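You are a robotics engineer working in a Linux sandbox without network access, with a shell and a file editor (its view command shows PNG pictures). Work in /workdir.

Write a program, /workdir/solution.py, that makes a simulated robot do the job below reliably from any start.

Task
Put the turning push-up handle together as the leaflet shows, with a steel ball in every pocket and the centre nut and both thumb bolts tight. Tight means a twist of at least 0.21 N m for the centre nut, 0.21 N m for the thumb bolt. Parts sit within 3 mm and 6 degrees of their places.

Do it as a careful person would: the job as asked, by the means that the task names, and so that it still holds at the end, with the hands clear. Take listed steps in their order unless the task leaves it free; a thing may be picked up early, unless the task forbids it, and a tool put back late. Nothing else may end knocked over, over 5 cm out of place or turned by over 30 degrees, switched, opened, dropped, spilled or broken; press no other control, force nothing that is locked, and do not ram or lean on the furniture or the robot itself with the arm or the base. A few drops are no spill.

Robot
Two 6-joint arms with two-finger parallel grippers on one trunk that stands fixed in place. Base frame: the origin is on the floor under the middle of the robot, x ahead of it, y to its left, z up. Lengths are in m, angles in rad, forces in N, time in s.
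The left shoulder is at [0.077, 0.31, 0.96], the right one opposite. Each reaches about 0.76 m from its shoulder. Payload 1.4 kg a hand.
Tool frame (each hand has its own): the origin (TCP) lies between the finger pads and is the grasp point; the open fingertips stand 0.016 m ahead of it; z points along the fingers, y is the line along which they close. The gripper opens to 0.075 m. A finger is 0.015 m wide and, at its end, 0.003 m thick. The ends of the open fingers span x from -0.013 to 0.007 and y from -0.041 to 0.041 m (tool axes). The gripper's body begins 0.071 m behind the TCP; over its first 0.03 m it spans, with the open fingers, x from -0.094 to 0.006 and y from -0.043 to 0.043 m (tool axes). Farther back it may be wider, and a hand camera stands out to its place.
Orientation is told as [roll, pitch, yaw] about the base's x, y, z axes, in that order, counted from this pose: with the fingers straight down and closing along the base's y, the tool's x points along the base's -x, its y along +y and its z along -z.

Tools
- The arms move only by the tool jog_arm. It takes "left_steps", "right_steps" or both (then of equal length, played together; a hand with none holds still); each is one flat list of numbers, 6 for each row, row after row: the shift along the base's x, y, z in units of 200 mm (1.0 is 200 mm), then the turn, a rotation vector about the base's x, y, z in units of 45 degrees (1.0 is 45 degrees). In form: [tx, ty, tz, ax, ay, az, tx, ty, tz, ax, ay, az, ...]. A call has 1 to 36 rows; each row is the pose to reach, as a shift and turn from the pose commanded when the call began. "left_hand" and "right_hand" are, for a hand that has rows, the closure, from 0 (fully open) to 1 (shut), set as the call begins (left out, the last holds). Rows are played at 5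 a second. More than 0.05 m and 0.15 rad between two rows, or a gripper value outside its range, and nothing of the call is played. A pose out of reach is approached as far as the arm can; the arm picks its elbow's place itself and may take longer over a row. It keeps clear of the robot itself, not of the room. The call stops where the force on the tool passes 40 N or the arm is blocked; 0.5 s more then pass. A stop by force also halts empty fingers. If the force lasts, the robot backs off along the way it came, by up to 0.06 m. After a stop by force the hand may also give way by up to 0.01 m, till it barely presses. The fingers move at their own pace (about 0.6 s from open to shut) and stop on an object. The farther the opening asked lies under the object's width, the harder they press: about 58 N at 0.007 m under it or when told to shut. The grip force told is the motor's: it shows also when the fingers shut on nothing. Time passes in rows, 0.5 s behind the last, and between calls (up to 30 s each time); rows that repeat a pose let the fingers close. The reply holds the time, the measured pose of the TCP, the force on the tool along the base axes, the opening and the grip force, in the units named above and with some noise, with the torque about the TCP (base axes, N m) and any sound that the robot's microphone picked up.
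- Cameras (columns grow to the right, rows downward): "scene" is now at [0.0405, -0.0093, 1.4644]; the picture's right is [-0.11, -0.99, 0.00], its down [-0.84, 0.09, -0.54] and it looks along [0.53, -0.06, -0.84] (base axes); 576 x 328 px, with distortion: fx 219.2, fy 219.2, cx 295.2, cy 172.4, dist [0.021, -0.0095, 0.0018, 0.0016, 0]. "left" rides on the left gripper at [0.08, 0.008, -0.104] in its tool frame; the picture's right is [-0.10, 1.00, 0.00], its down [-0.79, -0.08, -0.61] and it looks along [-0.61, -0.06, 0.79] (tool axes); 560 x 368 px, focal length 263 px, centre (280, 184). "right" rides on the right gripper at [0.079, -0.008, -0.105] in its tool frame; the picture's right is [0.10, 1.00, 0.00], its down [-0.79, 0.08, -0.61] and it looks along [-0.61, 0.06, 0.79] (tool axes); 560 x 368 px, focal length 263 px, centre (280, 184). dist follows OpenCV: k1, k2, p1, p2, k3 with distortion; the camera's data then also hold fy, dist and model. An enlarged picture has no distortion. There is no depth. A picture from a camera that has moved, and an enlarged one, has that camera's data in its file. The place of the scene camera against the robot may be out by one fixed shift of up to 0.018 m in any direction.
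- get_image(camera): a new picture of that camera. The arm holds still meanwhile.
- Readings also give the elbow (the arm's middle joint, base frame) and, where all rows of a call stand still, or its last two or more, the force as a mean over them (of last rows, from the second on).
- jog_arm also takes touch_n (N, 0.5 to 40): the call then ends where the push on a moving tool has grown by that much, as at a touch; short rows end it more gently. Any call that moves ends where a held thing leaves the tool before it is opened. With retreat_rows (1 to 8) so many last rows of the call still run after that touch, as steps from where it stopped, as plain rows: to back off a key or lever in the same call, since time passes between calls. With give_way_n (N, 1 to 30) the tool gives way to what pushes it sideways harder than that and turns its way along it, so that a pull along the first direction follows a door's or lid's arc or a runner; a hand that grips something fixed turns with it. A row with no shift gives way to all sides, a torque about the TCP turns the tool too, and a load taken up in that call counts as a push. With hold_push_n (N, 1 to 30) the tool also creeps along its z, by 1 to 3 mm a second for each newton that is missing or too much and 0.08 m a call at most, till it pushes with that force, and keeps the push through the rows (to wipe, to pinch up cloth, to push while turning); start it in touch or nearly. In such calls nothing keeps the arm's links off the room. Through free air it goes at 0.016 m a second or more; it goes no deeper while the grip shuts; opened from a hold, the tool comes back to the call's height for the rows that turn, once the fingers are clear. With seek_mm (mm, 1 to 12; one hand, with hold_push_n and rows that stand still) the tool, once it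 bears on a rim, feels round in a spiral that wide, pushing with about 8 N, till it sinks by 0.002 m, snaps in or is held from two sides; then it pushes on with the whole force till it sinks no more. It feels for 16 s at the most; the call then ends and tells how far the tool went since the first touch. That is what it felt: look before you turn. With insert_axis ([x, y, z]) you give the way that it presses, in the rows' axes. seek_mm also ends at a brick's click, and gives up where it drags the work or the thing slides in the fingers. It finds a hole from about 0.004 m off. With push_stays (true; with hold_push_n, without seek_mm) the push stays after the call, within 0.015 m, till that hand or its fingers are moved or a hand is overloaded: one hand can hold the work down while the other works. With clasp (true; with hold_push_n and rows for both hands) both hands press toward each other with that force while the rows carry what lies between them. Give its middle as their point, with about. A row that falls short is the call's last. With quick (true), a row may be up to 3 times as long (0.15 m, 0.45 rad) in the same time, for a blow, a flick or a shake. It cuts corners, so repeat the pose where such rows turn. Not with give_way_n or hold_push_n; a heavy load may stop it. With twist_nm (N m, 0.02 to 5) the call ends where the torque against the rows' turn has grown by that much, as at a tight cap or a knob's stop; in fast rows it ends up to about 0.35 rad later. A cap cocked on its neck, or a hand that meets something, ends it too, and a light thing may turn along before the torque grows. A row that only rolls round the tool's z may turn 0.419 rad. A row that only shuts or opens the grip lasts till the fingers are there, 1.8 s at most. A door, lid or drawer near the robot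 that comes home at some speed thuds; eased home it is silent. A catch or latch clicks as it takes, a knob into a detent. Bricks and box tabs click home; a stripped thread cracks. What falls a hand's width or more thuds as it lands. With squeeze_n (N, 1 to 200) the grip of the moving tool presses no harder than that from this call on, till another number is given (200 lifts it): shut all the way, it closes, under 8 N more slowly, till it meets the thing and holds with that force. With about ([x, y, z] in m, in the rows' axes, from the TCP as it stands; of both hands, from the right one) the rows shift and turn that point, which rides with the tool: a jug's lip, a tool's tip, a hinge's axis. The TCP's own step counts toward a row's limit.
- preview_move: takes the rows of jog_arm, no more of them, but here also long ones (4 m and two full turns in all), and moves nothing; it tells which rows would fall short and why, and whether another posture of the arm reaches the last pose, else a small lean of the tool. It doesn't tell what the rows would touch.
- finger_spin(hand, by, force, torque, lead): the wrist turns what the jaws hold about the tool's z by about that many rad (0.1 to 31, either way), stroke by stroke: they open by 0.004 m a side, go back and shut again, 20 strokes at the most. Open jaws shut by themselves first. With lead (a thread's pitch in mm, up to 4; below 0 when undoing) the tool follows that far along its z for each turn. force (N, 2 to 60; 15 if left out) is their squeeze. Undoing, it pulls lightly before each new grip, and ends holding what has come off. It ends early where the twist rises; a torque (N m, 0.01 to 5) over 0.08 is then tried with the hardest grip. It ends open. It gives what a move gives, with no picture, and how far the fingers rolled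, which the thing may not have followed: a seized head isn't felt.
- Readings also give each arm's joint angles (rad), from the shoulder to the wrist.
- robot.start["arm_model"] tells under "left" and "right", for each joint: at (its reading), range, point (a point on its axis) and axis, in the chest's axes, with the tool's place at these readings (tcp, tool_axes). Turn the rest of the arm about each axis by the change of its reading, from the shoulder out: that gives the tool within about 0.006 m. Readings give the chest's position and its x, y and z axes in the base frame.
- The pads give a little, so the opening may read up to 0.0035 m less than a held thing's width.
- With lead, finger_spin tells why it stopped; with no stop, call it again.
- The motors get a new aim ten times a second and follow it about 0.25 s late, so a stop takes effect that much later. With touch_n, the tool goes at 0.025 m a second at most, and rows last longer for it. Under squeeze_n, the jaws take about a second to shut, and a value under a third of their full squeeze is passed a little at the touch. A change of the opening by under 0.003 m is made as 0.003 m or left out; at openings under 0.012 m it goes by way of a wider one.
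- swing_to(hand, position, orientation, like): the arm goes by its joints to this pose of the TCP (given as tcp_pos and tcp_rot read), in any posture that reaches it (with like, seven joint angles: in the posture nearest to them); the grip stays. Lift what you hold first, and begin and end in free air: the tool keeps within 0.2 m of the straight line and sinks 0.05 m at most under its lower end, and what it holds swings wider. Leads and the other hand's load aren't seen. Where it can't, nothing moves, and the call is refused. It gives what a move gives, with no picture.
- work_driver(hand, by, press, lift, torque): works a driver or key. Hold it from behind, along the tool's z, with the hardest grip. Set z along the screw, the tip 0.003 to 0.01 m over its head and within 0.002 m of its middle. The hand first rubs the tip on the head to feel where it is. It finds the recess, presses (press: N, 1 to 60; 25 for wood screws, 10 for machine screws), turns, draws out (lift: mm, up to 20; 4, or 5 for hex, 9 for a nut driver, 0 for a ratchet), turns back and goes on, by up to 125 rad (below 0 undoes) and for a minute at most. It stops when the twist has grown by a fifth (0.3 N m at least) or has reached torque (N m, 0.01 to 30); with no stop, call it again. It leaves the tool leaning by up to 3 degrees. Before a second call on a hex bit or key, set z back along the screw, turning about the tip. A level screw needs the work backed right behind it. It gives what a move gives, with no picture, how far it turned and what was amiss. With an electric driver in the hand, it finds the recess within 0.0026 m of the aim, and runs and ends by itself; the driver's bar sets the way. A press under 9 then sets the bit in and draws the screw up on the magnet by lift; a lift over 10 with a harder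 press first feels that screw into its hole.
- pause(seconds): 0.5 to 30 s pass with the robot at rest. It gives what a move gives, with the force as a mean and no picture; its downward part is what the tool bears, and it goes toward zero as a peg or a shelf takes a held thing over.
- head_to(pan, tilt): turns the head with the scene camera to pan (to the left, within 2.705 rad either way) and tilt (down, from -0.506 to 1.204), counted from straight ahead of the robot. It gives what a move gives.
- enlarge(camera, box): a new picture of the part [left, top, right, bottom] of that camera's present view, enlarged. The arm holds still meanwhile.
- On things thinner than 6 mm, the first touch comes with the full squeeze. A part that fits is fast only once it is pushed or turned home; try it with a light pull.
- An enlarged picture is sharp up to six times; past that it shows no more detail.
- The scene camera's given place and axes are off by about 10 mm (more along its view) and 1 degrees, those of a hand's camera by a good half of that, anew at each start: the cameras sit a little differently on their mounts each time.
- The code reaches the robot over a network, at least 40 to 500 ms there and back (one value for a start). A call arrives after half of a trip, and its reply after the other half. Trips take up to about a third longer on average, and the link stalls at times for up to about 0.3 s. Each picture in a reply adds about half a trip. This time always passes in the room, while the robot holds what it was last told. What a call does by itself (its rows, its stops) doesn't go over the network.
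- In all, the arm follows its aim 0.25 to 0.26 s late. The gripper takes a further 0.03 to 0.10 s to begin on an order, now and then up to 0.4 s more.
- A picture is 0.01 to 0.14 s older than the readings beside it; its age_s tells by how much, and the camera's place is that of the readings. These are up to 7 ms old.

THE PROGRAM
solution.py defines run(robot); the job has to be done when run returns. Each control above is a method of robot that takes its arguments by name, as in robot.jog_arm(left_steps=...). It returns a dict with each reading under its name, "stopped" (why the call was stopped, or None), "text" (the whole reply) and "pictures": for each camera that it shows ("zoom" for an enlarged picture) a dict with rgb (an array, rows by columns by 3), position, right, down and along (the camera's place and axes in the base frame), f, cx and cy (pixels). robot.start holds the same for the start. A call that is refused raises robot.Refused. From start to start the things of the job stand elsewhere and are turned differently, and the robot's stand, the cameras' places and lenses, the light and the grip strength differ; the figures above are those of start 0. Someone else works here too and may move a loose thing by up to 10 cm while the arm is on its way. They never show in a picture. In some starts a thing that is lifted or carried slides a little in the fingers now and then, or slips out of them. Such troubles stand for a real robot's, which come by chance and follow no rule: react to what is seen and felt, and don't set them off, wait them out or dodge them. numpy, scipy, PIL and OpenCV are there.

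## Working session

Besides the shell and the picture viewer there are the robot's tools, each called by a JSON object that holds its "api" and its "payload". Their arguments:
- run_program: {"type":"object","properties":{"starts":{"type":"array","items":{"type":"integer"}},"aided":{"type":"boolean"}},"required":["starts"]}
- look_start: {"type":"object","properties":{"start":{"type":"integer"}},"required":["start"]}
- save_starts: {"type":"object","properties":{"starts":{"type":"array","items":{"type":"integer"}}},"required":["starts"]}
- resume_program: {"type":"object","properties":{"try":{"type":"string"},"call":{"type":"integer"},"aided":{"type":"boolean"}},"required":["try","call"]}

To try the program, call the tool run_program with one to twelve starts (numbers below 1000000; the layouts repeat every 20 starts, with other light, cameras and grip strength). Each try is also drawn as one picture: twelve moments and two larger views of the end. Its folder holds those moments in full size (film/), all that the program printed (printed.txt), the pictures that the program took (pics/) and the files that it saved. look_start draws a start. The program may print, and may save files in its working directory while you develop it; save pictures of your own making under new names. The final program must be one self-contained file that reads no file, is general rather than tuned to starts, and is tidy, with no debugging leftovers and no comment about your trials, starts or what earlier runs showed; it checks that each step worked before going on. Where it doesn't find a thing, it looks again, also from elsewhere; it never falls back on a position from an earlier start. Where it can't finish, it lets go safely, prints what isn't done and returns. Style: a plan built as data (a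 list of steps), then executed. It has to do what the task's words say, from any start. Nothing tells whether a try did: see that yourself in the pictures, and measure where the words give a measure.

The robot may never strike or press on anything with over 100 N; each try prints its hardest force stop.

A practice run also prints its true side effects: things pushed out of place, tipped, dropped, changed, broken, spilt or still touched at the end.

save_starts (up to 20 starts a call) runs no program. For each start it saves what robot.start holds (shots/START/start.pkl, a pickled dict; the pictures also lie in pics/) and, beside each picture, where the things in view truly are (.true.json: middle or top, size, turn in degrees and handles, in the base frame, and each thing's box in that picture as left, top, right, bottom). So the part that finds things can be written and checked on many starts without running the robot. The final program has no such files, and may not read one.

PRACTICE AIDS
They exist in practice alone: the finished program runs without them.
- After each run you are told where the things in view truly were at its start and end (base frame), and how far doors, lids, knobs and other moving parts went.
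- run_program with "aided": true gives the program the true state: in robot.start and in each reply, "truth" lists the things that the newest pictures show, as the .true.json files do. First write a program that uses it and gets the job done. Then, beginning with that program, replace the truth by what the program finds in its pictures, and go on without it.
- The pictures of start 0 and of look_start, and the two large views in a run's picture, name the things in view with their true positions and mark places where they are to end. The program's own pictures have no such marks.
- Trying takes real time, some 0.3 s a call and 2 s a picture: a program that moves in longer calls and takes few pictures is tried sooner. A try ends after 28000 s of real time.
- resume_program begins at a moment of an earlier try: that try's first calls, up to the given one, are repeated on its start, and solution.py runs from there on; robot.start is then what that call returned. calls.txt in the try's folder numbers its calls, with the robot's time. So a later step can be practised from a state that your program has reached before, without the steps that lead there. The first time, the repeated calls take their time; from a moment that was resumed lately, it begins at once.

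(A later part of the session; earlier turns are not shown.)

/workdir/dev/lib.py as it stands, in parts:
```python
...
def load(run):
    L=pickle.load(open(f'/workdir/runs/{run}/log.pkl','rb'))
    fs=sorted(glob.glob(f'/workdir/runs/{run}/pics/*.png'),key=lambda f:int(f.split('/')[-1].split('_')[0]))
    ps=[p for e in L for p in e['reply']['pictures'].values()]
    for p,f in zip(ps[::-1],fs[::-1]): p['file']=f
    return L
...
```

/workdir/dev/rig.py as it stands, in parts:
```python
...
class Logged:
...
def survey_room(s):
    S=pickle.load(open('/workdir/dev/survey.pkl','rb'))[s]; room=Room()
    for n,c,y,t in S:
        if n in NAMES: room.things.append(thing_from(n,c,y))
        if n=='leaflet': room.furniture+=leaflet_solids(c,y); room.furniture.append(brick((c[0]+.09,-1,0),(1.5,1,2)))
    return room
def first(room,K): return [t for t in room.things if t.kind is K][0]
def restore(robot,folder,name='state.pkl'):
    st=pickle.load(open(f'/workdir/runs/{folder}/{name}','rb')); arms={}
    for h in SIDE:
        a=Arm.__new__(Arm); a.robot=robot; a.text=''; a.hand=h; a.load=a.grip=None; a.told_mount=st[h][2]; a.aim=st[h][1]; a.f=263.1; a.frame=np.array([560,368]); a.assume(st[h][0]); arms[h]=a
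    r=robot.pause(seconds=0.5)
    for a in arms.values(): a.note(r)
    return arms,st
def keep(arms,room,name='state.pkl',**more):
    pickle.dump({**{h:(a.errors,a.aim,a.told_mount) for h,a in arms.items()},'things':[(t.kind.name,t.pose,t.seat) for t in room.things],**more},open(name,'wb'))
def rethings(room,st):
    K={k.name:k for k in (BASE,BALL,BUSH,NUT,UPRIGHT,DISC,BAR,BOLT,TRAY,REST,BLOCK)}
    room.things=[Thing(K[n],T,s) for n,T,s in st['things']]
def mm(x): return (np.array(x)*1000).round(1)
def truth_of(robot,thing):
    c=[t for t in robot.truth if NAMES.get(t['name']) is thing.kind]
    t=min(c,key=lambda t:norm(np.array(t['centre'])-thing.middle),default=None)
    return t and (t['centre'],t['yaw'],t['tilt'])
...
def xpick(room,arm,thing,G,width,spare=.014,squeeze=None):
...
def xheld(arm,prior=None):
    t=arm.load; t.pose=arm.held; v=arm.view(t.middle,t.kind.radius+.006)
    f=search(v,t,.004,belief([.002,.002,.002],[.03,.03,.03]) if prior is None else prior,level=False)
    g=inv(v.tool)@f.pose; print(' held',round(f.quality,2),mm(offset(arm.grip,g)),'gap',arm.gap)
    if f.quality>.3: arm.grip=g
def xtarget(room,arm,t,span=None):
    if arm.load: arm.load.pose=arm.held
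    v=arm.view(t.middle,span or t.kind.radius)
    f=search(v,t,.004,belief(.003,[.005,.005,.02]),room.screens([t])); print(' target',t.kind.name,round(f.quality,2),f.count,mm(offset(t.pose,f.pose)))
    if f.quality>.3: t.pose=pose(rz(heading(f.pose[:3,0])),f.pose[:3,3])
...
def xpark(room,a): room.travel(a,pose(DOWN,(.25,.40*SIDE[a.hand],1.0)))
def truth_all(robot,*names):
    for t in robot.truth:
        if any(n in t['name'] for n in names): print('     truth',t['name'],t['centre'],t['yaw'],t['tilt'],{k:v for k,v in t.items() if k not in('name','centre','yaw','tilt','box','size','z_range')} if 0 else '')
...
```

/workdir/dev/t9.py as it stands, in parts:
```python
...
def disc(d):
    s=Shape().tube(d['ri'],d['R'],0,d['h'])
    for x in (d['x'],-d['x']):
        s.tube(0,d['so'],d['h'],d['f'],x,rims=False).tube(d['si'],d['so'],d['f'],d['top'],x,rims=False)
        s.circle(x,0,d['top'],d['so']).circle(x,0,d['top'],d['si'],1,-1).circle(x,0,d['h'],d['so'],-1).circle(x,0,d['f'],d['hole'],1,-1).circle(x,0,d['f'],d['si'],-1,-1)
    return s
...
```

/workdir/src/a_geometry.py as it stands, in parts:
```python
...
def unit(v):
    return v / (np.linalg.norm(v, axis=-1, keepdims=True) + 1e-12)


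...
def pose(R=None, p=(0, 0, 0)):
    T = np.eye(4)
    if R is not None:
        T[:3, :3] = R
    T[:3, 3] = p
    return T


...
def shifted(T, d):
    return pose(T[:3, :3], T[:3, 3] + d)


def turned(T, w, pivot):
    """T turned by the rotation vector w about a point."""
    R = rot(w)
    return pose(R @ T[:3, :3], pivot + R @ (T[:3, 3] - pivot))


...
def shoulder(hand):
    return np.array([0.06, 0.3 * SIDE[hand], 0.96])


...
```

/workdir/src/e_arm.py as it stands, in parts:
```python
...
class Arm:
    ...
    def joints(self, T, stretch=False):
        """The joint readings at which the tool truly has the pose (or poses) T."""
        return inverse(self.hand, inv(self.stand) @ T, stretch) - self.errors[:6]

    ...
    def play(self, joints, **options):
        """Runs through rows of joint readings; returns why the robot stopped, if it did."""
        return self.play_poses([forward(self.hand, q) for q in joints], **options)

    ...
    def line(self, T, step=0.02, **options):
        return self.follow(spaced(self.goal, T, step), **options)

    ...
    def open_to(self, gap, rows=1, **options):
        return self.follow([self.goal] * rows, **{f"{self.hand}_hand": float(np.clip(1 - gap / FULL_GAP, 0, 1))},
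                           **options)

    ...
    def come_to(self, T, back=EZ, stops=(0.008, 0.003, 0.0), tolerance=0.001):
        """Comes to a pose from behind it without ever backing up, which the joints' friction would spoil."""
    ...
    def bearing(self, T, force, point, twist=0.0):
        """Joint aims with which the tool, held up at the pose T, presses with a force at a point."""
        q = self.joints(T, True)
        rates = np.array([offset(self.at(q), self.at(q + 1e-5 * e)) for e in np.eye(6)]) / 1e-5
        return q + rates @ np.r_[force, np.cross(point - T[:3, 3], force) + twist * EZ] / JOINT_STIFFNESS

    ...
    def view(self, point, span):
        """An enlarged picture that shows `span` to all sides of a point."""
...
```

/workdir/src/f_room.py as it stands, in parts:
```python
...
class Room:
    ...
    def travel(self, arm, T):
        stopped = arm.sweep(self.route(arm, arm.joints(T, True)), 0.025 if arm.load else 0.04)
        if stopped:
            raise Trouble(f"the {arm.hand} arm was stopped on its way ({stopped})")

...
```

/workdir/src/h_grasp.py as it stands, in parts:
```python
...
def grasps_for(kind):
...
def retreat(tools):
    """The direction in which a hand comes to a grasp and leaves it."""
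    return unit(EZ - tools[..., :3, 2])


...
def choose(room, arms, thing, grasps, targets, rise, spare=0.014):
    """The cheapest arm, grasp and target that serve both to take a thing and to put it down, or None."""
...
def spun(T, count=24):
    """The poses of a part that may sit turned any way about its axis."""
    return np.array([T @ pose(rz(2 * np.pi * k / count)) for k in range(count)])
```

```bash
cd /workdir; cat dev/rig.py; cat solution.py; cat dev/mont.py
```

```text
"""Dev harness: logging proxy, truth-based room."""
import glob,pickle,json,sys,time,os
for _f in sorted(glob.glob('/workdir/src/*.py')): exec(compile(open(_f).read(),_f,'exec'))
np.set_printoptions(precision=4,suppress=True,linewidth=170)
class Logged:
    def __init__(s,robot):
        s.robot=robot; s.start=robot.start; s.Refused=robot.Refused; s.n=0; s.f=open('calls.pkl','wb'); s.truth=robot.start.get('truth'); s.last=robot.start
        s.dump('start',{},robot.start)
    def dump(s,name,k,r):
        e={a:b for a,b in r.items() if a!='pictures'}
        e['pictures']={c:{a:b for a,b in p.items() if a!='rgb'} for c,p in r.get('pictures',{}).items()}
        pickle.dump((name,k,e),s.f); s.f.flush()
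    def __getattr__(s,name):
        def call(**k):
            r=getattr(s.robot,name)(**k); s.n+=1; s.dump(name,k,r)
            if 'clock' in r: s.last=r
            if r.get('truth'): s.truth=r['truth']
            return r
        return call
NAMES={'handle base':BASE,'steel ball':BALL,'bronze bush':BUSH,'centre nut':NUT,'upright':UPRIGHT,'turning disc':DISC,'grip bar':BAR,'thumb bolt':BOLT}
def truths(t): return t['things'] if isinstance(t,dict) else t
def thing_from(name,c,yaw,heading_=0):
    K=NAMES[name]; c=np.array(c)
    if K is BOLT:
        R=rz(heading_*DEG)@ry(82*DEG); return Thing(K,pose(R,c-R[:,2]*.0455))
    return Thing(K,standing(c,float(yaw)*DEG,c[2] if K in(BALL,BAR) else .74))
def leaflet_solids(c,yaw):
    F=standing(c,(float(yaw)+90)*DEG)
    return [(F@pose(ry(25*DEG),(-.005,0,.14)),np.array([.012,.21,.158]),False)]
def survey_room(s):
    S=pickle.load(open('/workdir/dev/survey.pkl','rb'))[s]; room=Room()
    for n,c,y,t in S:
        if n in NAMES: room.things.append(thing_from(n,c,y))
        if n=='leaflet': room.furniture+=leaflet_solids(c,y); room.furniture.append(brick((c[0]+.09,-1,0),(1.5,1,2)))
    return room
def first(room,K): return [t for t in room.things if t.kind is K][0]
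def restore(robot,folder,name='state.pkl'):
    st=pickle.load(open(f'/workdir/runs/{folder}/{name}','rb')); arms={}
    for h in SIDE:
        a=Arm.__new__(Arm); a.robot=robot; a.text=''; a.hand=h; a.load=a.grip=None; a.told_mount=st[h][2]; a.aim=st[h][1]; a.f=263.1; a.frame=np.array([560,368]); a.assume(st[h][0]); arms[h]=a
    r=robot.pause(seconds=0.5)
    for a in arms.values(): a.note(r)
    return arms,st
def keep(arms,room,name='state.pkl',**more):
    pickle.dump({**{h:(a.errors,a.aim,a.told_mount) for h,a in arms.items()},'things':[(t.kind.name,t.pose,t.seat) for t in room.things],**more},open(name,'wb'))
def rethings(room,st):
    K={k.name:k for k in (BASE,BALL,BUSH,NUT,UPRIGHT,DISC,BAR,BOLT,TRAY,REST,BLOCK)}
    room.things=[Thing(K[n],T,s) for n,T,s in st['things']]
def mm(x): return (np.array(x)*1000).round(1)
def truth_of(robot,thing):
    c=[t for t in robot.truth if NAMES.get(t['name']) is thing.kind]
    t=min(c,key=lambda t:norm(np.array(t['centre'])-thing.middle),default=None)
    return t and (t['centre'],t['yaw'],t['tilt'])
def flat(T): return belief([.004,.004,.002],[.003,.003,.1])
def xpick(room,arm,thing,G,width,spare=.014,squeeze=None):
    T=thing.pose@G; arm.open_to(width+spare); room.travel(arm,shifted(T,.045*retreat(T)))
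    for back,reach in ((.045,.012),(0.015,.004)):
        if back<.04: arm.line(shifted(T,back*retreat(T))); 
        v=arm.view(thing.middle,thing.kind.radius+reach+.003)
        f=search(v,thing,reach,flat(T),room.screens([thing])); print(' look',thing.kind.name,round(f.quality,2),mm(offset(thing.pose,f.pose)),truth_of(arm.robot,thing),f.pose[:3,3])
        if f.quality>.3: thing.pose=f.pose if thing.kind.fold else pose(thing.pose[:3,:3],f.pose[:3,3])
        T=thing.pose@G
    arm.come_to(T,retreat(T)); print(' at grasp',mm(offset(T,arm.tool)))
    arm.open_to(0,3,**({'squeeze_n':squeeze} if squeeze else {})); print(' gap',arm.gap,arm.text[-200:] if 0 else '')
    g=inv(arm.tool)@thing.pose; arm.load,arm.grip=thing,g
    arm.line(shifted(arm.goal,.04*retreat(T)),.01)
def xheld(arm,prior=None):
    t=arm.load; t.pose=arm.held; v=arm.view(t.middle,t.kind.radius+.006)
    f=search(v,t,.004,belief([.002,.002,.002],[.03,.03,.03]) if prior is None else prior,level=False)
    g=inv(v.tool)@f.pose; print(' held',round(f.quality,2),mm(offset(arm.grip,g)),'gap',arm.gap)
    if f.quality>.3: arm.grip=g
def xtarget(room,arm,t,span=None):
    if arm.load: arm.load.pose=arm.held
    v=arm.view(t.middle,span or t.kind.radius)
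    f=search(v,t,.004,belief(.003,[.005,.005,.02]),room.screens([t])); print(' target',t.kind.name,round(f.quality,2),f.count,mm(offset(t.pose,f.pose)))
    if f.quality>.3: t.pose=pose(rz(heading(f.pose[:3,0])),f.pose[:3,3])
def say(arm,label,ref=None):
    print('  ',label,'tool',mm(offset(ref,arm.tool)) if ref is not None else arm.tool[:3,3],'F',arm.force,'T',arm.torque,'gap',arm.gap,'|',' '.join(l for l in arm.text.split('\n') if not l.startswith(('left','right','chest','head pan','clock')))[:400])
def calls(folder):
    f=open(f'/workdir/runs/{folder}/calls.pkl','rb'); out=[]
    while True:
        try: out.append(pickle.load(f))
        except EOFError: return out

def xpark(room,a): room.travel(a,pose(DOWN,(.25,.40*SIDE[a.hand],1.0)))
def truth_all(robot,*names):
    for t in robot.truth:
        if any(n in t['name'] for n in names): print('     truth',t['name'],t['centre'],t['yaw'],t['tilt'],{k:v for k,v in t.items() if k not in('name','centre','yaw','tilt','box','size','z_range')} if 0 else '')
def replay_aim(folder,prev,upto):
    """Aims of both arms after `upto` calls of a resumed run that began from prev's state."""
    st=pickle.load(open(f'/workdir/runs/{prev}/state.pkl','rb')); aim={h:st[h][1] for h in SIDE}
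    for n,k,e in calls(folder)[1:upto+1]:
        for h in SIDE:
            if n=='jog_arm' and h+'_steps' in k: aim[h]=moved(aim[h],np.array(k[h+'_steps'][-6:])*np.repeat((.2,np.pi/4),3))
    return aim
def xupright_tools(room,arm,point,ahead,gap,ignore=(),yaws=range(-180,180,10)):
    tools=stack(np.array([tool_turn(y*DEG) for y in yaws]),point,(0.0005,0,ahead))
    c=np.maximum(strain(arm,tools),strain(arm,all_shifted(tools,.03*EZ)))+crowding(room.clearance(arm,tools,gap,ignore),-.002)
    return tools[c.argmin()],c.min()
def xspin(arm,**k):
    r=arm.robot.finger_spin(hand=arm.hand,**k); arm.note(r); arm.text=r['text']; arm.aim=arm.read; return r
def tr(robot,name):
    c=[t for t in robot.truth if name in t['name']]
    return c[0] if c else {'yaw':np.nan,'centre':[np.nan]*3,'tilt':np.nan}
def jac(h,q):
    T=forward(h,q); return np.array([offset(T,forward(h,q+1e-5*e))/1e-5 for e in np.eye(6)]).T
def rd(e,h):
    R=Rotation.from_euler('xyz',e[h+'_tcp_rot']).as_matrix(); return pose(R@DOWN,e[h+'_tcp_pos'])
exec(open('/workdir/dev/rig.py').read())
def run(robot):
    robot=Logged(robot); room=survey_room(10)
    arms,st=restore(robot,'023_start10'); rethings(room,st); base=first(room,BASE); disc=first(room,DISC); nut=first(room,NUT)
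    side=1; t=first(room,UPRIGHT); arm=arms['left']; arm.load,arm.grip,tg=t,st['grip'],st['tg']
    seat=lambda: shifted(disc.pose,disc.pose[:3,:3]@(side*SOCKET_X,0,SOCKET_FLOOR))
    def T(up,d=(0,0,0)): return pose(tg[:3,:3],seat()[:3,3]+up*EZ+d)@inv(arm.grip)
    def state(l):
        v=arm.view(t.middle,.06); print('   ',l,'foot',mm((arm.held-seat())[:3,3]),'tilt',round(tilt(arm.held)/DEG,1),'F',arm.force,truth_of(robot,t),tr(robot,'disc')['yaw'],tr(robot,'base')['centre'])
    for e in ((0,0,0),(.001,.0017,0),(-.001,-.0017,0),(.0017,-.001,0),(-.0017,.001,0)):
        print('error',e); mouth=seat()[:3,3]+.0085*EZ+e; d=unit((shoulder('left')-mouth)*(1,1,0))
        def at(a,along,up): return shifted(turned(T(.0085,e),a*DEG*np.cross(EZ,d),mouth),along*d+up*EZ)
        arm.line(at(9,-.003,.016),.005); arm.come_to(at(9,-.003,.004)); state('over'); lag=arm.lag()
        def run_(keys):
            rows=[]
            for A,B in zip(keys,keys[1:]):
                for s in np.linspace(0,1,B[0]+1)[1:]:
                    a,al,up,fl,fz=(1-s)*np.array(A[1:])+s*np.array(B[1:]); rows.append(arm.bearing(at(a,al,up),fl*d-fz*EZ,mouth)+lag)
            arm.play(rows)
        K=[(0,9,-.003,.004,0,0),(6,9,-.003,-.001,0,.7),(12,9,.001,-.002,1.,1.5),(14,0,0,-.005,.3,2.),(8,0,0,-.0085,0,3.)]
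        for i,l in enumerate(('touch','drag','level','sink')): run_(K[i:i+2]); state(l)
        run_([K[-1],(8,0,0,-.0085,0,-.5),(12,0,0,.012,0,-1)]); state('up'); xheld(arm); xtarget(room,arm,disc)
import sys,glob,numpy as np
from PIL import Image
run=sys.argv[1]; fs=sorted(glob.glob(f'/workdir/runs/{run}/pics/*.png'),key=lambda f:int(f.split('/')[-1].split('_')[0]))
idx=[int(a) for a in sys.argv[3:]]; cols=int(sys.argv[2]); ims=[np.array(Image.open(fs[i]).convert('RGB')) for i in idx]
h=max(i.shape[0] for i in ims); w=max(i.shape[1] for i in ims); W=np.zeros((h*((len(ims)+cols-1)//cols),w*cols,3),np.uint8)
for k,i in enumerate(ims): W[(k//cols)*h:(k//cols)*h+i.shape[0],(k%cols)*w:(k%cols)*w+i.shape[1]]=i
Image.fromarray(W).save('/workdir/pics/m.png'); print(len(fs),[fs[i].split('/')[-1] for i in idx])
```

View /workdir/start0/pics/000_scene.png

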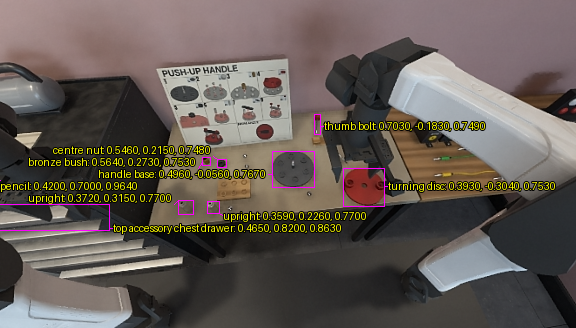

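```bash
cd /workdir; ls pics | head -80; ls runs/024_start10 runs/023_start10; ls shots/0 shots/0/pics; head -c 3000 pics/survey.txt
```

```text
all0.png
all1.png
all2.png
all3.png
leaf.png
leaf2.png
m.png
m2.png
m_bloc.png
m_grip.png
m_rest.png
m_thum.png
m_tray.png
survey.py
survey.txt
runs/023_start10:
calls.pkl
calls.txt
film
film.png
pics
printed.txt
solution.py
state.pkl

runs/024_start10:
calls.pkl
calls.txt
film
film.png
pics
printed.txt
solution.py
shots/0:
pics
start.pkl

shots/0/pics:
000_left.json
000_left.png
000_left.true.json
000_right.json
000_right.png
000_right.true.json
000_scene.json
000_scene.png
000_scene.true.json
== 0 [0.2681, 0.4513, 1.0124] [0.2849, -0.1738, 1.0258] [-0.106, 1.005] [-0.0001, 0.0001, 0.9599]
    bronze bush [0.564, 0.273, 0.753] [0.02, 0.02, 0.026] -140.0 0 [0.74, 0.766]
    centre nut [0.546, 0.215, 0.748] [0.031, 0.031, 0.017] 9.0 0 [0.74, 0.757]
    grip bar [0.69, -0.342, 0.756] [0.14, 0.033, 0.033] 179.0 0 [0.74, 0.773]
    handle base [0.496, -0.056, 0.767] [0.16, 0.16, 0.054] -178.0 0 [0.74, 0.794]
    pencil [0.42, 0.7, 0.964] [0.172, 0.008, 0.008] -100.0 0 [0.96, 0.968]
    steel ball [0.358, 0.175, 0.748] [0.016, 0.016, 0.016] 97.0 0 [0.74, 0.756]
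    steel ball [0.381, -0.101, 0.748] [0.016, 0.016, 0.016] -12.0 0 [0.74, 0.756]
    steel ball [0.511, 0.298, 0.748] [0.016, 0.016, 0.016] -3.0 0 [0.74, 0.756]
    steel ball [0.523, 0.119, 0.748] [0.016, 0.016, 0.016] -114.0 0 [0.74, 0.756]
    steel ball [0.592, 0.349, 0.748] [0.016, 0.016, 0.016] -9.0 0 [0.74, 0.756]
    thumb bolt [0.535, -0.245, 0.749] [0.029, 0.029, 0.091] -174.0 82 [0.727, 0.771]
    thumb bolt [0.703, -0.183, 0.749] [0.029, 0.029, 0.091] 167.0 82 [0.728, 0.77]
    top accessory chest drawer [0.465, 0.82, 0.863] None None None None
    turning disc [0.393, -0.304, 0.753] [0.148, 0.148, 0.026] -101.0 0 [0.74, 0.766]
    upright [0.359, 0.226, 0.77] [0.022, 0.022, 0.061] -38.0 0 [0.74, 0.801]
    upright [0.372, 0.315, 0.77] [0.022, 0.022, 0.061] -49.0 0 [0.74, 0.801]
== 1 [0.3141, 0.1116, 0.9784] [0.3067, -0.13, 1.0055] [-0.131, 1.056] [0.0, 0.0001, 0.96]
    bronze bush [0.506, 0.313, 0.753] [0.02, 0.02, 0.026] -170.0 0 [0.74, 0.766]
    centre nut [0.369, 0.366, 0.748] [0.031, 0.031, 0.017] -40.0 0 [0.74, 0.757]
    grip bar [0.651, -0.186, 0.756] [0.14, 0.033, 0.033] -104.0 0 [0.74, 0.773]
    handle base [0.473, 0.017, 0.767] [0.16, 0.16, 0.054] -85.0 0 [0.74, 0.794]
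    leaflet [0.659, 0.158, 0.882] [0.42, 0.155, 0.283] -90.0 0 [0.74, 1.023]
    steel ball [0.285, 0.082, 0.748] [0.016, 0.016, 0.016] -141.0 0 [0.74, 0.756]
    steel ball [0.305, 0.221, 0.748] [0.016, 0.016, 0.016] -96.0 0 [0.74, 0.756]
    steel ball [0.308, -0.002, 0.748] [0.016, 0.016, 0.016] -70.0 0 [0.74, 0.756]
    steel ball [0.324, -0.125, 0.748] [0.016, 0.016, 0.016] -92.0 0 [0.74, 0.756]
    steel ball [0.416, 0.362, 0.748] [0.016, 0.016, 0.016] -96.0 0 [0.74, 0.756]
    steel ball [0.469, 0.196, 0.748] [0.016, 0.016, 0.016] -98.0 0 [0.74, 0.756]
    thumb bolt [0.41, -0.312, 0.749] [0.029, 0.029, 0.091] -93.0 82 [0.725, 0.773]
    thumb bolt [0.464, -0.237, 0.749] [0.029, 0.029, 0.091] -33.0 82 [0.727, 0.772]
    turning disc [0.606, -0.437, 0.753] [0.148, 0.148, 0.026] 5.0 0 [0.74, 0.766]
    upright [0.346, 0.136, 0.77] [0.022, 0.022, 0.061] 135.0 0 [0.74, 0.801]
    upright [0.515, 0.17, 0.77] [0.022, 0.022, 0.061] -40.0 0 [0.74, 0.801]
== 2 [0.3363, 0.2104, 0.9573] [0.2906, -0.419, 1.0103] [-0.017, 1.014] [0.0, 0.0002, 0.9599]
    bronze bush [0.584, 0.081, 0.753] [0.02, 0.02, 0.026] 44.0 0 [0.74, 0.766]
    centre nut [0.528, 0.255, 0.748] [0.031, 0.031, 0.017] 0.0 0 [0.74, 
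```

View /workdir/pics/m_thum.png

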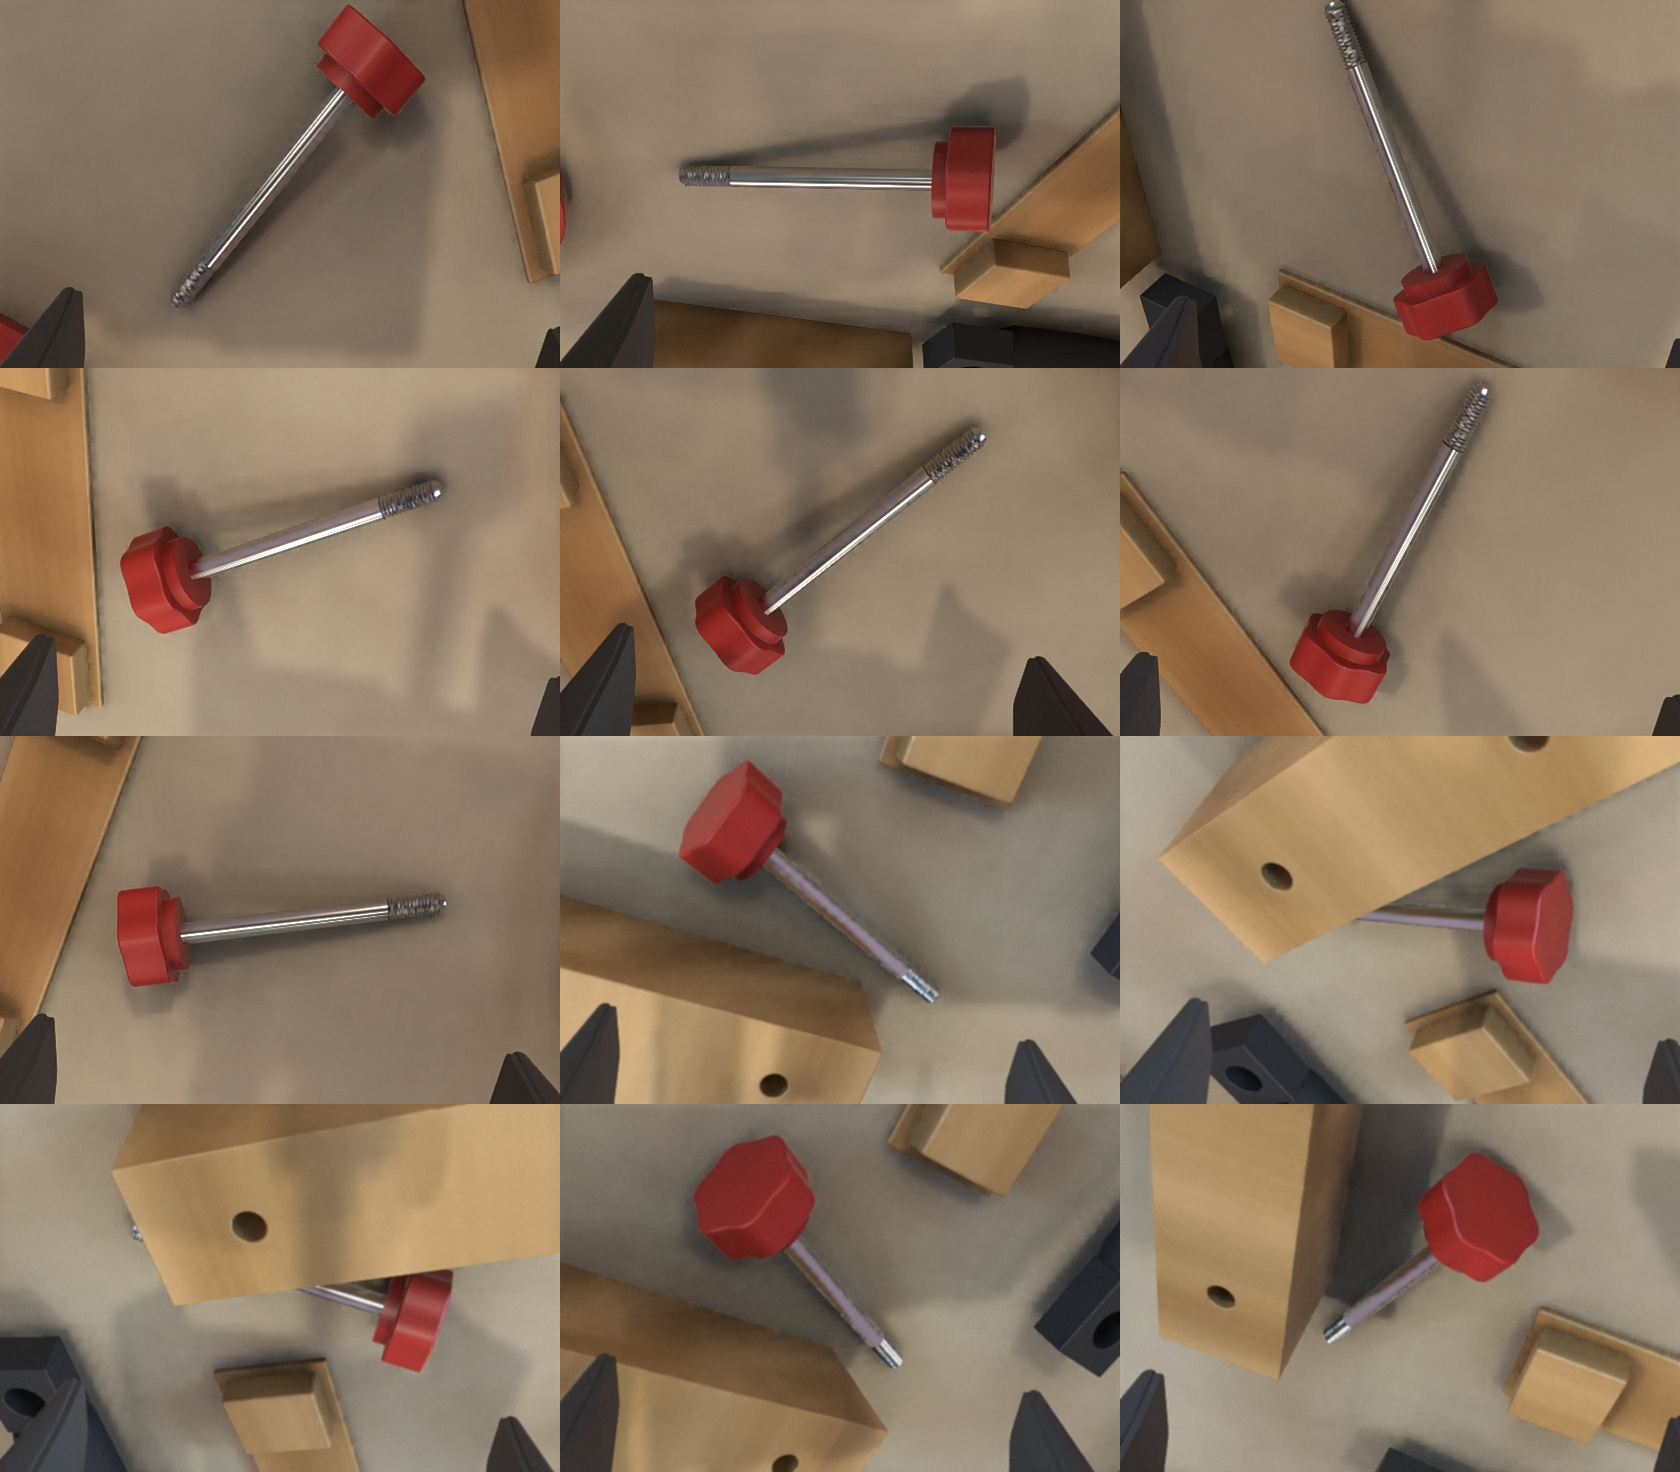

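View /workdir/pics/leaf2.png

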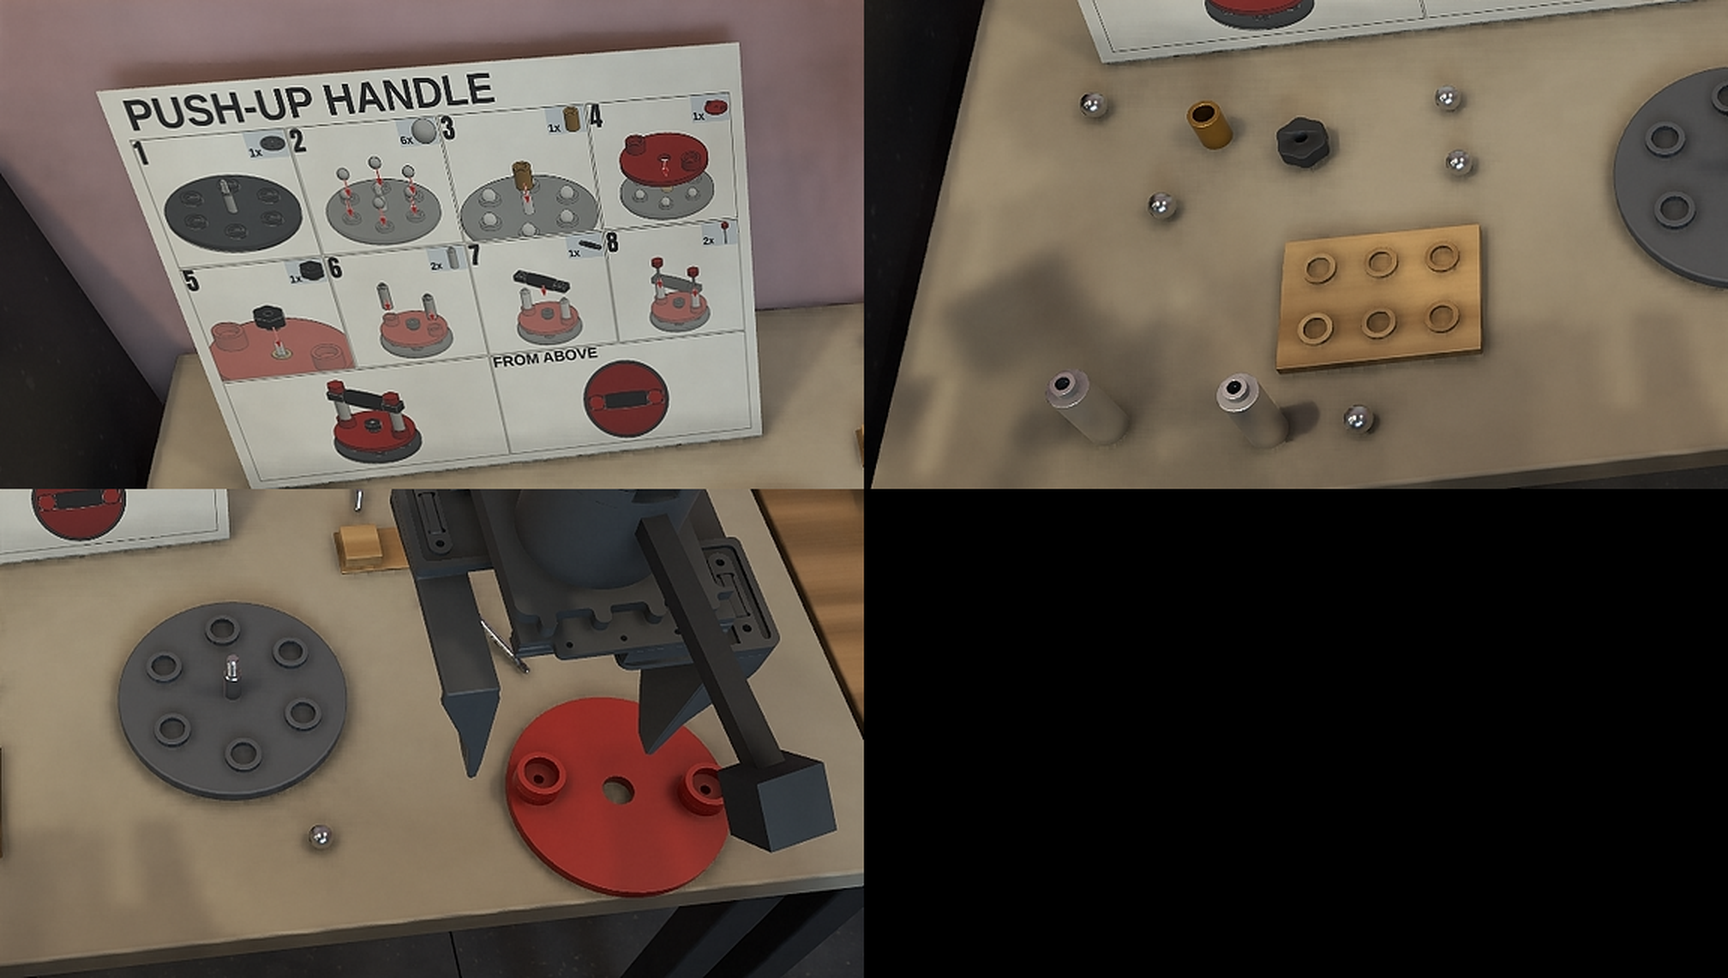

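```bash
cd /workdir; python3 - <<'E'
import pickle,numpy as np
S=pickle.load(open('dev/survey.pkl','rb'))
for s in range(20):
    L=S[s]; f=lambda n:[(round(c[0],2),round(c[1],2),round(c[2],3),y,t) for m,c,y,t in L if m==n]
    d=lambda n:[round(float(np.hypot(c[0]-.06,c[1]+.3)),2) for m,c,y,t in L if m==n]
    print(s,'base',[x[:2] for x in f('handle base')],d('handle base'),'bar',f('grip bar'),d('grip bar'),'bolts',[x[:2] for x in f('thumb bolt')],d('thumb bolt'),[x[2] for x in f('thumb bolt')],[x[4] for x in f('thumb bolt')])
E
```

```text
0 base [(np.float64(0.5), np.float64(-0.06))] [0.5] bar [(np.float64(0.69), np.float64(-0.34), np.float64(0.756), '179.0', '0')] [0.63] bolts [(np.float64(0.54), np.float64(-0.24)), (np.float64(0.7), np.float64(-0.18))] [0.48, 0.65] [np.float64(0.749), np.float64(0.749)] ['82', '82']
1 base [(np.float64(0.47), np.float64(0.02))] [0.52] bar [(np.float64(0.65), np.float64(-0.19), np.float64(0.756), '-104.0', '0')] [0.6] bolts [(np.float64(0.41), np.float64(-0.31)), (np.float64(0.46), np.float64(-0.24))] [0.35, 0.41] [np.float64(0.749), np.float64(0.749)] ['82', '82']
2 base [(np.float64(0.46), np.float64(0.06))] [0.53] bar [(np.float64(0.57), np.float64(-0.17), np.float64(0.756), '105.0', '10')] [0.53] bolts [(np.float64(0.49), np.float64(-0.33)), (np.float64(0.72), np.float64(-0.07))] [0.43, 0.7] [np.float64(0.749), np.float64(0.749)] ['82', '82']
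3 base [(np.float64(0.37), np.float64(0.13))] [0.53] bar [(np.float64(0.47), np.float64(-0.08), np.float64(0.762), '-90.0', '0')] [0.47] bolts [(np.float64(0.53), np.float64(-0.23)), (np.float64(0.56), np.float64(-0.09))] [0.47, 0.55] [np.float64(0.749), np.float64(0.749)] ['82', '82']
4 base [(np.float64(0.46), np.float64(0.07))] [0.54] bar [(np.float64(0.62), np.float64(-0.04), np.float64(0.756), '179.0', '45')] [0.62] bolts [(np.float64(0.5), np.float64(-0.23)), (np.float64(0.51), np.float64(-0.11))] [0.44, 0.49] [np.float64(0.749), np.float64(0.749)] ['82', '82']
5 base [(np.float64(0.48), np.float64(0.12))] [0.6] bar [(np.float64(0.57), np.float64(-0.08), np.float64(0.762), '-90.0', '0')] [0.56] bolts [(np.float64(0.66), np.float64(-0.11)), (np.float64(0.67), np.float64(-0.0))] [0.63, 0.68] [np.float64(0.749), np.float64(0.749)] ['82', '82']
6 base [(np.float64(0.5), np.float64(-0.08))] [0.49] bar [(np.float64(0.69), np.float64(-0.38), np.float64(0.756), '31.0', '0')] [0.64] bolts [(np.float64(0.53), np.float64(-0.25)), (np.float64(0.69), np.float64(-0.5))] [0.47, 0.66] [np.float64(0.749), np.float64(0.749)] ['82', '81']
7 base [(np.float64(0.42), np.float64(0.12))] [0.55] bar [(np.float64(0.6), np.float64(-0.15), np.float64(0.756), '-38.0', '0')] [0.56] bolts [(np.float64(0.32), np.float64(-0.26)), (np.float64(0.57), np.float64(-0.26))] [0.26, 0.51] [np.float64(0.749), np.float64(0.749)] ['82', '82']
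8 base [(np.float64(0.53), np.float64(0.12))] [0.63] bar [(np.float64(0.69), np.float64(-0.22), np.float64(0.756), '-125.0', '0')] [0.64] bolts [(np.float64(0.53), np.float64(-0.16)), (np.float64(0.71), np.float64(-0.02))] [0.49, 0.71] [np.float64(0.749), np.float64(0.749)] ['82', '82']
9 base [(np.float64(0.48), np.float64(-0.1))] [0.46] bar [(np.float64(0.57), np.float64(-0.28), np.float64(0.762), '-90.0', '0')] [0.51] bolts [(np.float64(0.66), np.float64(-0.42)), (np.float64(0.66), np.float64(-0.22))] [0.61, 0.61] [np.float64(0.749), np.float64(0.749)] ['82', '82']
10 base [(np.float64(0.48), np.float64(-0.02))] [0.5] bar [(np.float64(0.65), np.float64(-0.26), np.float64(0.756), '82.0', '0')] [0.59] bolts [(np.float64(0.55), np.float64(-0.34)), (np.float64(0.61), np.float64(-0.16))] [0.49, 0.57] [np.float64(0.749), np.float64(0.749)] ['82', '82']
11 base [(np.float64(0.53), np.float64(0.07))] [0.6] bar [] [] bolts [(np.float64(0.48), np.float64(-0.34)), (np.float64(0.59), np.float64(-0.34))] [0.42, 0.53] [np.float64(0.749), np.float64(0.749)] ['82', '82']
12 base [(np.float64(0.45), np.float64(-0.06))] [0.46] bar [(np.float64(0.45), np.float64(-0.37), np.float64(0.756), '174.0', '0')] [0.4] bolts [(np.float64(0.37), np.float64(-0.44)), (np.float64(0.65), np.float64(-0.24))] [0.34, 0.59] [np.float64(0.749), np.float64(0.749)] ['82', '82']
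13 base [(np.float64(0.47), np.float64(0.04))] [0.54] bar [(np.float64(0.69), np.float64(-0.28), np.float64(0.756), '-115.0', '0')] [0.63] bolts [(np.float64(0.44), np.float64(-0.36)), (np.float64(0.65), np.float64(-0.14))] [0.38, 0.61] [np.float64(0.749), np.float64(0.756)] ['82', '92']
14 base [(np.float64(0.44), np.float64(0.12))] [0.57] bar [(np.float64(0.63), np.float64(-0.03), np.float64(0.757), '-18.0', '6')] [0.63] bolts [(np.float64(0.5), np.float64(-0.28)), (np.float64(0.6), np.float64(-0.17))] [0.44, 0.55] [np.float64(0.749), np.float64(0.756)] ['82', '92']
15 base [(np.float64(0.5), np.float64(0.04))] [0.55] bar [(np.float64(0.7), np.float64(-0.01), np.float64(0.756), '-168.0', '0')] [0.7] bolts [(np.float64(0.53), np.float64(-0.22)), (np.float64(0.7), np.float64(-0.29))] [0.48, 0.64] [np.float64(0.749), np.float64(0.749)] ['82', '82']
16 base [(np.float64(0.47), np.float64(-0.04))] [0.49] bar [] [] bolts [(np.float64(0.52), np.float64(-0.24)), (np.float64(0.54), np.float64(-0.44))] [0.47, 0.5] [np.float64(0.753), np.float64(0.752)] ['88', '85']
17 base [(np.float64(0.46), np.float64(-0.06))] [0.47] bar [(np.float64(0.4), np.float64(-0.44), np.float64(0.756), '-61.0', '0')] [0.36] bolts [(np.float64(0.62), np.float64(-0.42)), (np.float64(0.67), np.float64(-0.32))] [0.58, 0.61] [np.float64(0.749), np.float64(0.749)] ['82', '82']
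18 base [(np.float64(0.52), np.float64(0.07))] [0.59] bar [(np.float64(0.64), np.float64(-0.29), np.float64(0.756), '84.0', '0')] [0.58] bolts [(np.float64(0.66), np.float64(-0.1)), (np.float64(0.72), np.float64(-0.18))] [0.63, 0.67] [np.float64(0.751), np.float64(0.749)] ['84', '82']
19 base [(np.float64(0.48), np.float64(0.08))] [0.56] bar [(np.float64(0.66), np.float64(-0.29), np.float64(0.756), '-61.0', '0')] [0.6] bolts [(np.float64(0.53), np.float64(-0.33)), (np.float64(0.66), np.float64(-0.15))] [0.47, 0.62] [np.float64(0.749), np.float64(0.749)] ['82', '82']
```

```bash
cd /workdir; cat >> dev/rig.py <<'E'

def xkeys(arm,level,mouth,d,keys,lag):
    """level: tool pose with the part's feature at the mouth."""
    rows=[]
    for A,B in zip(keys,keys[1:]):
        for s in np.linspace(0,1,B[0]+1)[1:]:
            a,al,up,fl,fz=(1-s)*np.array(A[1:])+s*np.array(B[1:]); rows.append(arm.bearing(xat(level,mouth,d,a,al,up),fl*d-fz*EZ,mouth)+lag)
    arm.play(rows)
def xat(level,mouth,d,a,along,up): return shifted(turned(level,a*DEG*np.cross(EZ,d),mouth),along*d+up*EZ)
def xrelease(arm,extra=.012,rise=.04):
    t=arm.load; t.pose=arm.held; arm.open_to(arm.gap+extra,3); arm.load=arm.grip=None; arm.line(shifted(arm.goal,rise*retreat(arm.tool)),.01)
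E
cat > solution.py <<'E'
exec(open('/workdir/dev/rig.py').read())
def run(robot):
    robot=Logged(robot); room=survey_room(10)
    arms,st=restore(robot,'023_start10'); rethings(room,st); base=first(room,BASE); disc=first(room,DISC); nut=first(room,NUT)
    ups=[t for t in room.things if t.kind is UPRIGHT]
    arm=arms['left']; arm.load,arm.grip,tg=ups[0],st['grip'],st['tg']
    K=[(0,9,-.003,.004,0,0),(6,9,-.003,-.001,0,.7),(12,9,.001,-.002,1.,1.5),(14,0,0,-.005,.3,2.),(8,0,0,-.0085,0,3.)]
    for side,t in zip((1,-1),ups):
        seat=lambda: shifted(disc.pose,disc.pose[:3,:3]@(side*SOCKET_X,0,SOCKET_FLOOR))
        if side<0:
            c,arm,G,w,tg=choose(room,[arms['left']],t,grasps_for(UPRIGHT),spun(seat()),.04); print('choice',c,arm.hand)
            xpick(room,arm,t,G,w,squeeze=25); xheld(arm)
            room.travel(arm,pose(tg[:3,:3],seat()[:3,3]+.035*EZ)@inv(arm.grip)); xheld(arm); xtarget(room,arm,disc)
        mouth=seat()[:3,3]+.0085*EZ; level=pose(tg[:3,:3],mouth)@inv(arm.grip); d=unit((shoulder('left')-mouth)*(1,1,0))
        arm.line(xat(level,mouth,d,9,-.003,.016),.005); arm.come_to(xat(level,mouth,d,9,-.003,.004)); lag=arm.lag()
        xkeys(arm,level,mouth,d,K+[(4,0,0,-.0085,0,0)],lag); arm.view(t.middle,.06); print('foot',mm((arm.held-seat())[:3,3]),truth_of(robot,t))
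        xrelease(arm); t.pose=seat(); t.seat='u'; arm.view(t.middle,.08); truth_all(robot,'upright','disc','base')
    xpark(room,arm); arm=arms['right']; bar=first(room,BAR)
    seat=shifted(disc.pose,(SOCKET_FLOOR+SHOULDER+BAR_HALF)*EZ)
    targets=np.array([seat@pose(R) for R in (np.eye(3),rz(np.pi),rx(np.pi),ry(np.pi))])
    t0=time.time(); c,arm,G,w,tg=choose(room,[arm],bar,grasps_for(BAR),targets,.03); print('choice',c,time.time()-t0,G,arm.joints(bar.pose@G),arm.joints(tg@G))
    xpick(room,arm,bar,G,w,squeeze=40); xheld(arm); print(truth_of(robot,bar),arm.held)
    room.travel(arm,shifted(tg,.035*EZ)@inv(arm.grip)); xheld(arm); xtarget(room,arm,disc); truth_all(robot,'upright','disc','base','bar'); print(arm.held,disc.pose)
    keep(arms,room,grip=arm.grip,tg=tg); print('calls',robot.n)
E
```

```text
(no output)
```

{"api": "resume_program", "payload": {"try": "023_start10", "call": 436, "aided": true}}

```text
start 10: the program ran to its end; ended at 885 s after 54 calls; force stops 0; side effects: push grip is still touched; picture: runs/025_start10/film.png
truly, at the start (base frame, m): handle base middle [0.48, -0.025, 0.767], turned -90.0 degrees; steel ball middle [0.29, 0.172, 0.748], turned 173.0 degrees; steel ball middle [0.336, 0.04, 0.748], turned 17.0 degrees; steel ball middle [0.391, 0.312, 0.748], turned 170.0 degrees; steel ball middle [0.477, 0.204, 0.748], turned -116.0 degrees; steel ball middle [0.346, 0.172, 0.756], turned -14.0 degrees; steel ball middle [0.305, -0.012, 0.748], turned 50.0 degrees; bronze bush middle [0.494, 0.101, 0.753], turned -49.0 degrees; turning disc middle [0.377, -0.262, 0.753], turned 4.0 degrees; grip bar middle [0.653, -0.262, 0.756], turned 82.0 degrees; upright middle [0.344, 0.285, 0.77], turned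 -175.0 degrees; upright middle [0.48, 0.252, 0.77], turned 96.0 degrees; centre nut middle [0.332, -0.107, 0.748], turned 3.0 degrees; thumb bolt middle [0.607, -0.155, 0.749], turned 20.0 degrees; thumb bolt middle [0.552, -0.341, 0.749], turned -86.0 degrees; leaflet middle [0.654, 0.115, 0.882], turned -90.0 degrees
truly, at the end (base frame, m): handle base middle [0.483, -0.022, 0.767], turned -92.0 degrees; bronze bush middle [0.483, -0.022, 0.765], turned 124.0 degrees; turning disc middle [0.484, -0.021, 0.781], turned 32.0 degrees; grip bar middle [0.478, -0.025, 0.868], turned 32.0 degrees; upright middle [0.531, 0.007, 0.816], turned 151.0 degrees; upright middle [0.437, -0.05, 0.815], turned 132.0 degrees; centre nut middle [0.483, -0.022, 0.786], turned 36.0 degrees; thumb bolt middle [0.603, -0.156, 0.749], turned 20.0 degrees; thumb bolt middle [0.552, -0.341, 0.749], turned -86.0 degrees; leaflet middle [0.654, 0.115, 0.882], turned -90.0 degrees; pencil middle [0.37, 0.7, 0.964], turned -100.0 degrees
foot [ 0.3 -0.8 -0.3] ([0.531, 0.007, 0.815], 152.0, 0)
     truth handle base [0.484, -0.022, 0.767] -92.0 0 
     truth turning disc [0.484, -0.021, 0.781] 32.0 0 
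     truth upright [0.531, 0.007, 0.815] 152.0 0 
choice 0.30945456233434304 left
 look upright 0.87 [-5.4  4.3  0.9  3.2  1.6 -0. ] ([0.48, 0.252, 0.77], 96.0, 0) [0.4746 0.2563 0.7409]
 look upright 0.88 [-0.1 -0.3  0.3  4.5  1.5 -0.5] ([0.48, 0.252, 0.77], 96.0, 0) [0.4746 0.256  0.7412]
 at grasp [-0.6  0.2 -0.3 -1.   0.6  2. ]
 gap 0.0202 
 held 0.85 [ 0.4 -0.2 -0.5  3.5  0.8 -0.7] gap 0.0202
 held 0.94 [ 0.1  0.1 -0.3 -0.2 -1.8 -0.8] gap 0.0202
 target disc 0.89 312 [-2.9 -0.2 -1.2 -1.4  4.5 -0.6]
foot [-0.5  0.7  1.5] ([0.437, -0.049, 0.815], 132.0, 0)
     truth handle base [0.483, -0.022, 0.767] -92.0 0 
     truth turning disc [0.484, -0.021, 0.781] 32.0 0 
     truth upright [0.531, 0.007, 0.816] 151.0 0 
     truth upright [0.437, -0.05, 0.815] 132.0 0 
choice 138.11668080256572 0.062332868576049805 [[-0.866   0.0868  0.4924 -0.0035]
 [ 0.      0.9848 -0.1736  0.0014]
 [-0.5    -0.1504 -0.8529  0.0071]
 [ 0.      0.      0.      1.    ]] [-0.0032  1.3669 -1.0641 -0.6045  0.4812  1.3369] [ 0.6665  0.6651 -0.0828 -1.122  -0.2258 -0.07  ]
 look bar 0.93 [ 2.9  0.6  0.1 -0.9 -0.2  9.5] ([0.653, -0.262, 0.756], 82.0, 0) [ 0.6559 -0.2614  0.7561]
 look bar 0.96 [ 1.5 -0.4  0.3 -1.3 -0.2 -1.1] ([0.653, -0.262, 0.756], 82.0, 0) [ 0.6574 -0.2618  0.7565]
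 at grasp [-2.9  1.2 -0.2  0.1 -0.3  1.6]
 gap 0.032 
 held 0.66 [-0.2  3.  -1.1 30.8 10.7  3. ] gap 0.032
([0.638, -0.269, 0.78], 82.0, 12) [[ 0.1537 -0.9881  0.0092  0.6424]
 [ 0.9879  0.1538  0.0192 -0.2721]
 [-0.0204  0.0062  0.9998  0.7814]
 [ 0.      0.      0.      1.    ]]
 held 0.61 [  0.3  -0.1  -0.1  18.1  -4.7 -10.5] gap 0.032
 target disc 0.94 95 [ 3.1 -0.6  0.8  0.  -2.2  0.7]
     truth handle base [0.483, -0.022, 0.767] -92.0 0 
     truth turning disc [0.484, -0.021, 0.781] 32.0 0 
     truth grip bar [0.478, -0.025, 0.868] 32.0 13 
     truth upright [0.531, 0.007, 0.816] 151.0 0 
     truth upright [0.437, -0.05, 0.815] 132.0 0 
[[ 0.847  -0.5316  0.0078  0.4785]
 [ 0.531   0.8466  0.0375 -0.0248]
 [-0.0265 -0.0276  0.9993  0.8677]
 [ 0.      0.      0.      1.    ]] [[ 0.842  -0.5395  0.      0.4852]
 [ 0.5395  0.842   0.     -0.0205]
 [ 0.      0.      1.      0.7679]
 [ 0.      0.      0.      1.    ]]
calls 54
```

```bash
cd /workdir; ls runs/025_start10/pics | tail -8; python3 dev/mont.py 025_start10 3 -5 -4 -3 -2 -1
```

```text
541_zoom.json
541_zoom.png
549_zoom.json
549_zoom.png
552_zoom.json
552_zoom.png
553_zoom.json
553_zoom.png
15 ['539_zoom.png', '541_zoom.png', '549_zoom.png', '552_zoom.png', '553_zoom.png']
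```

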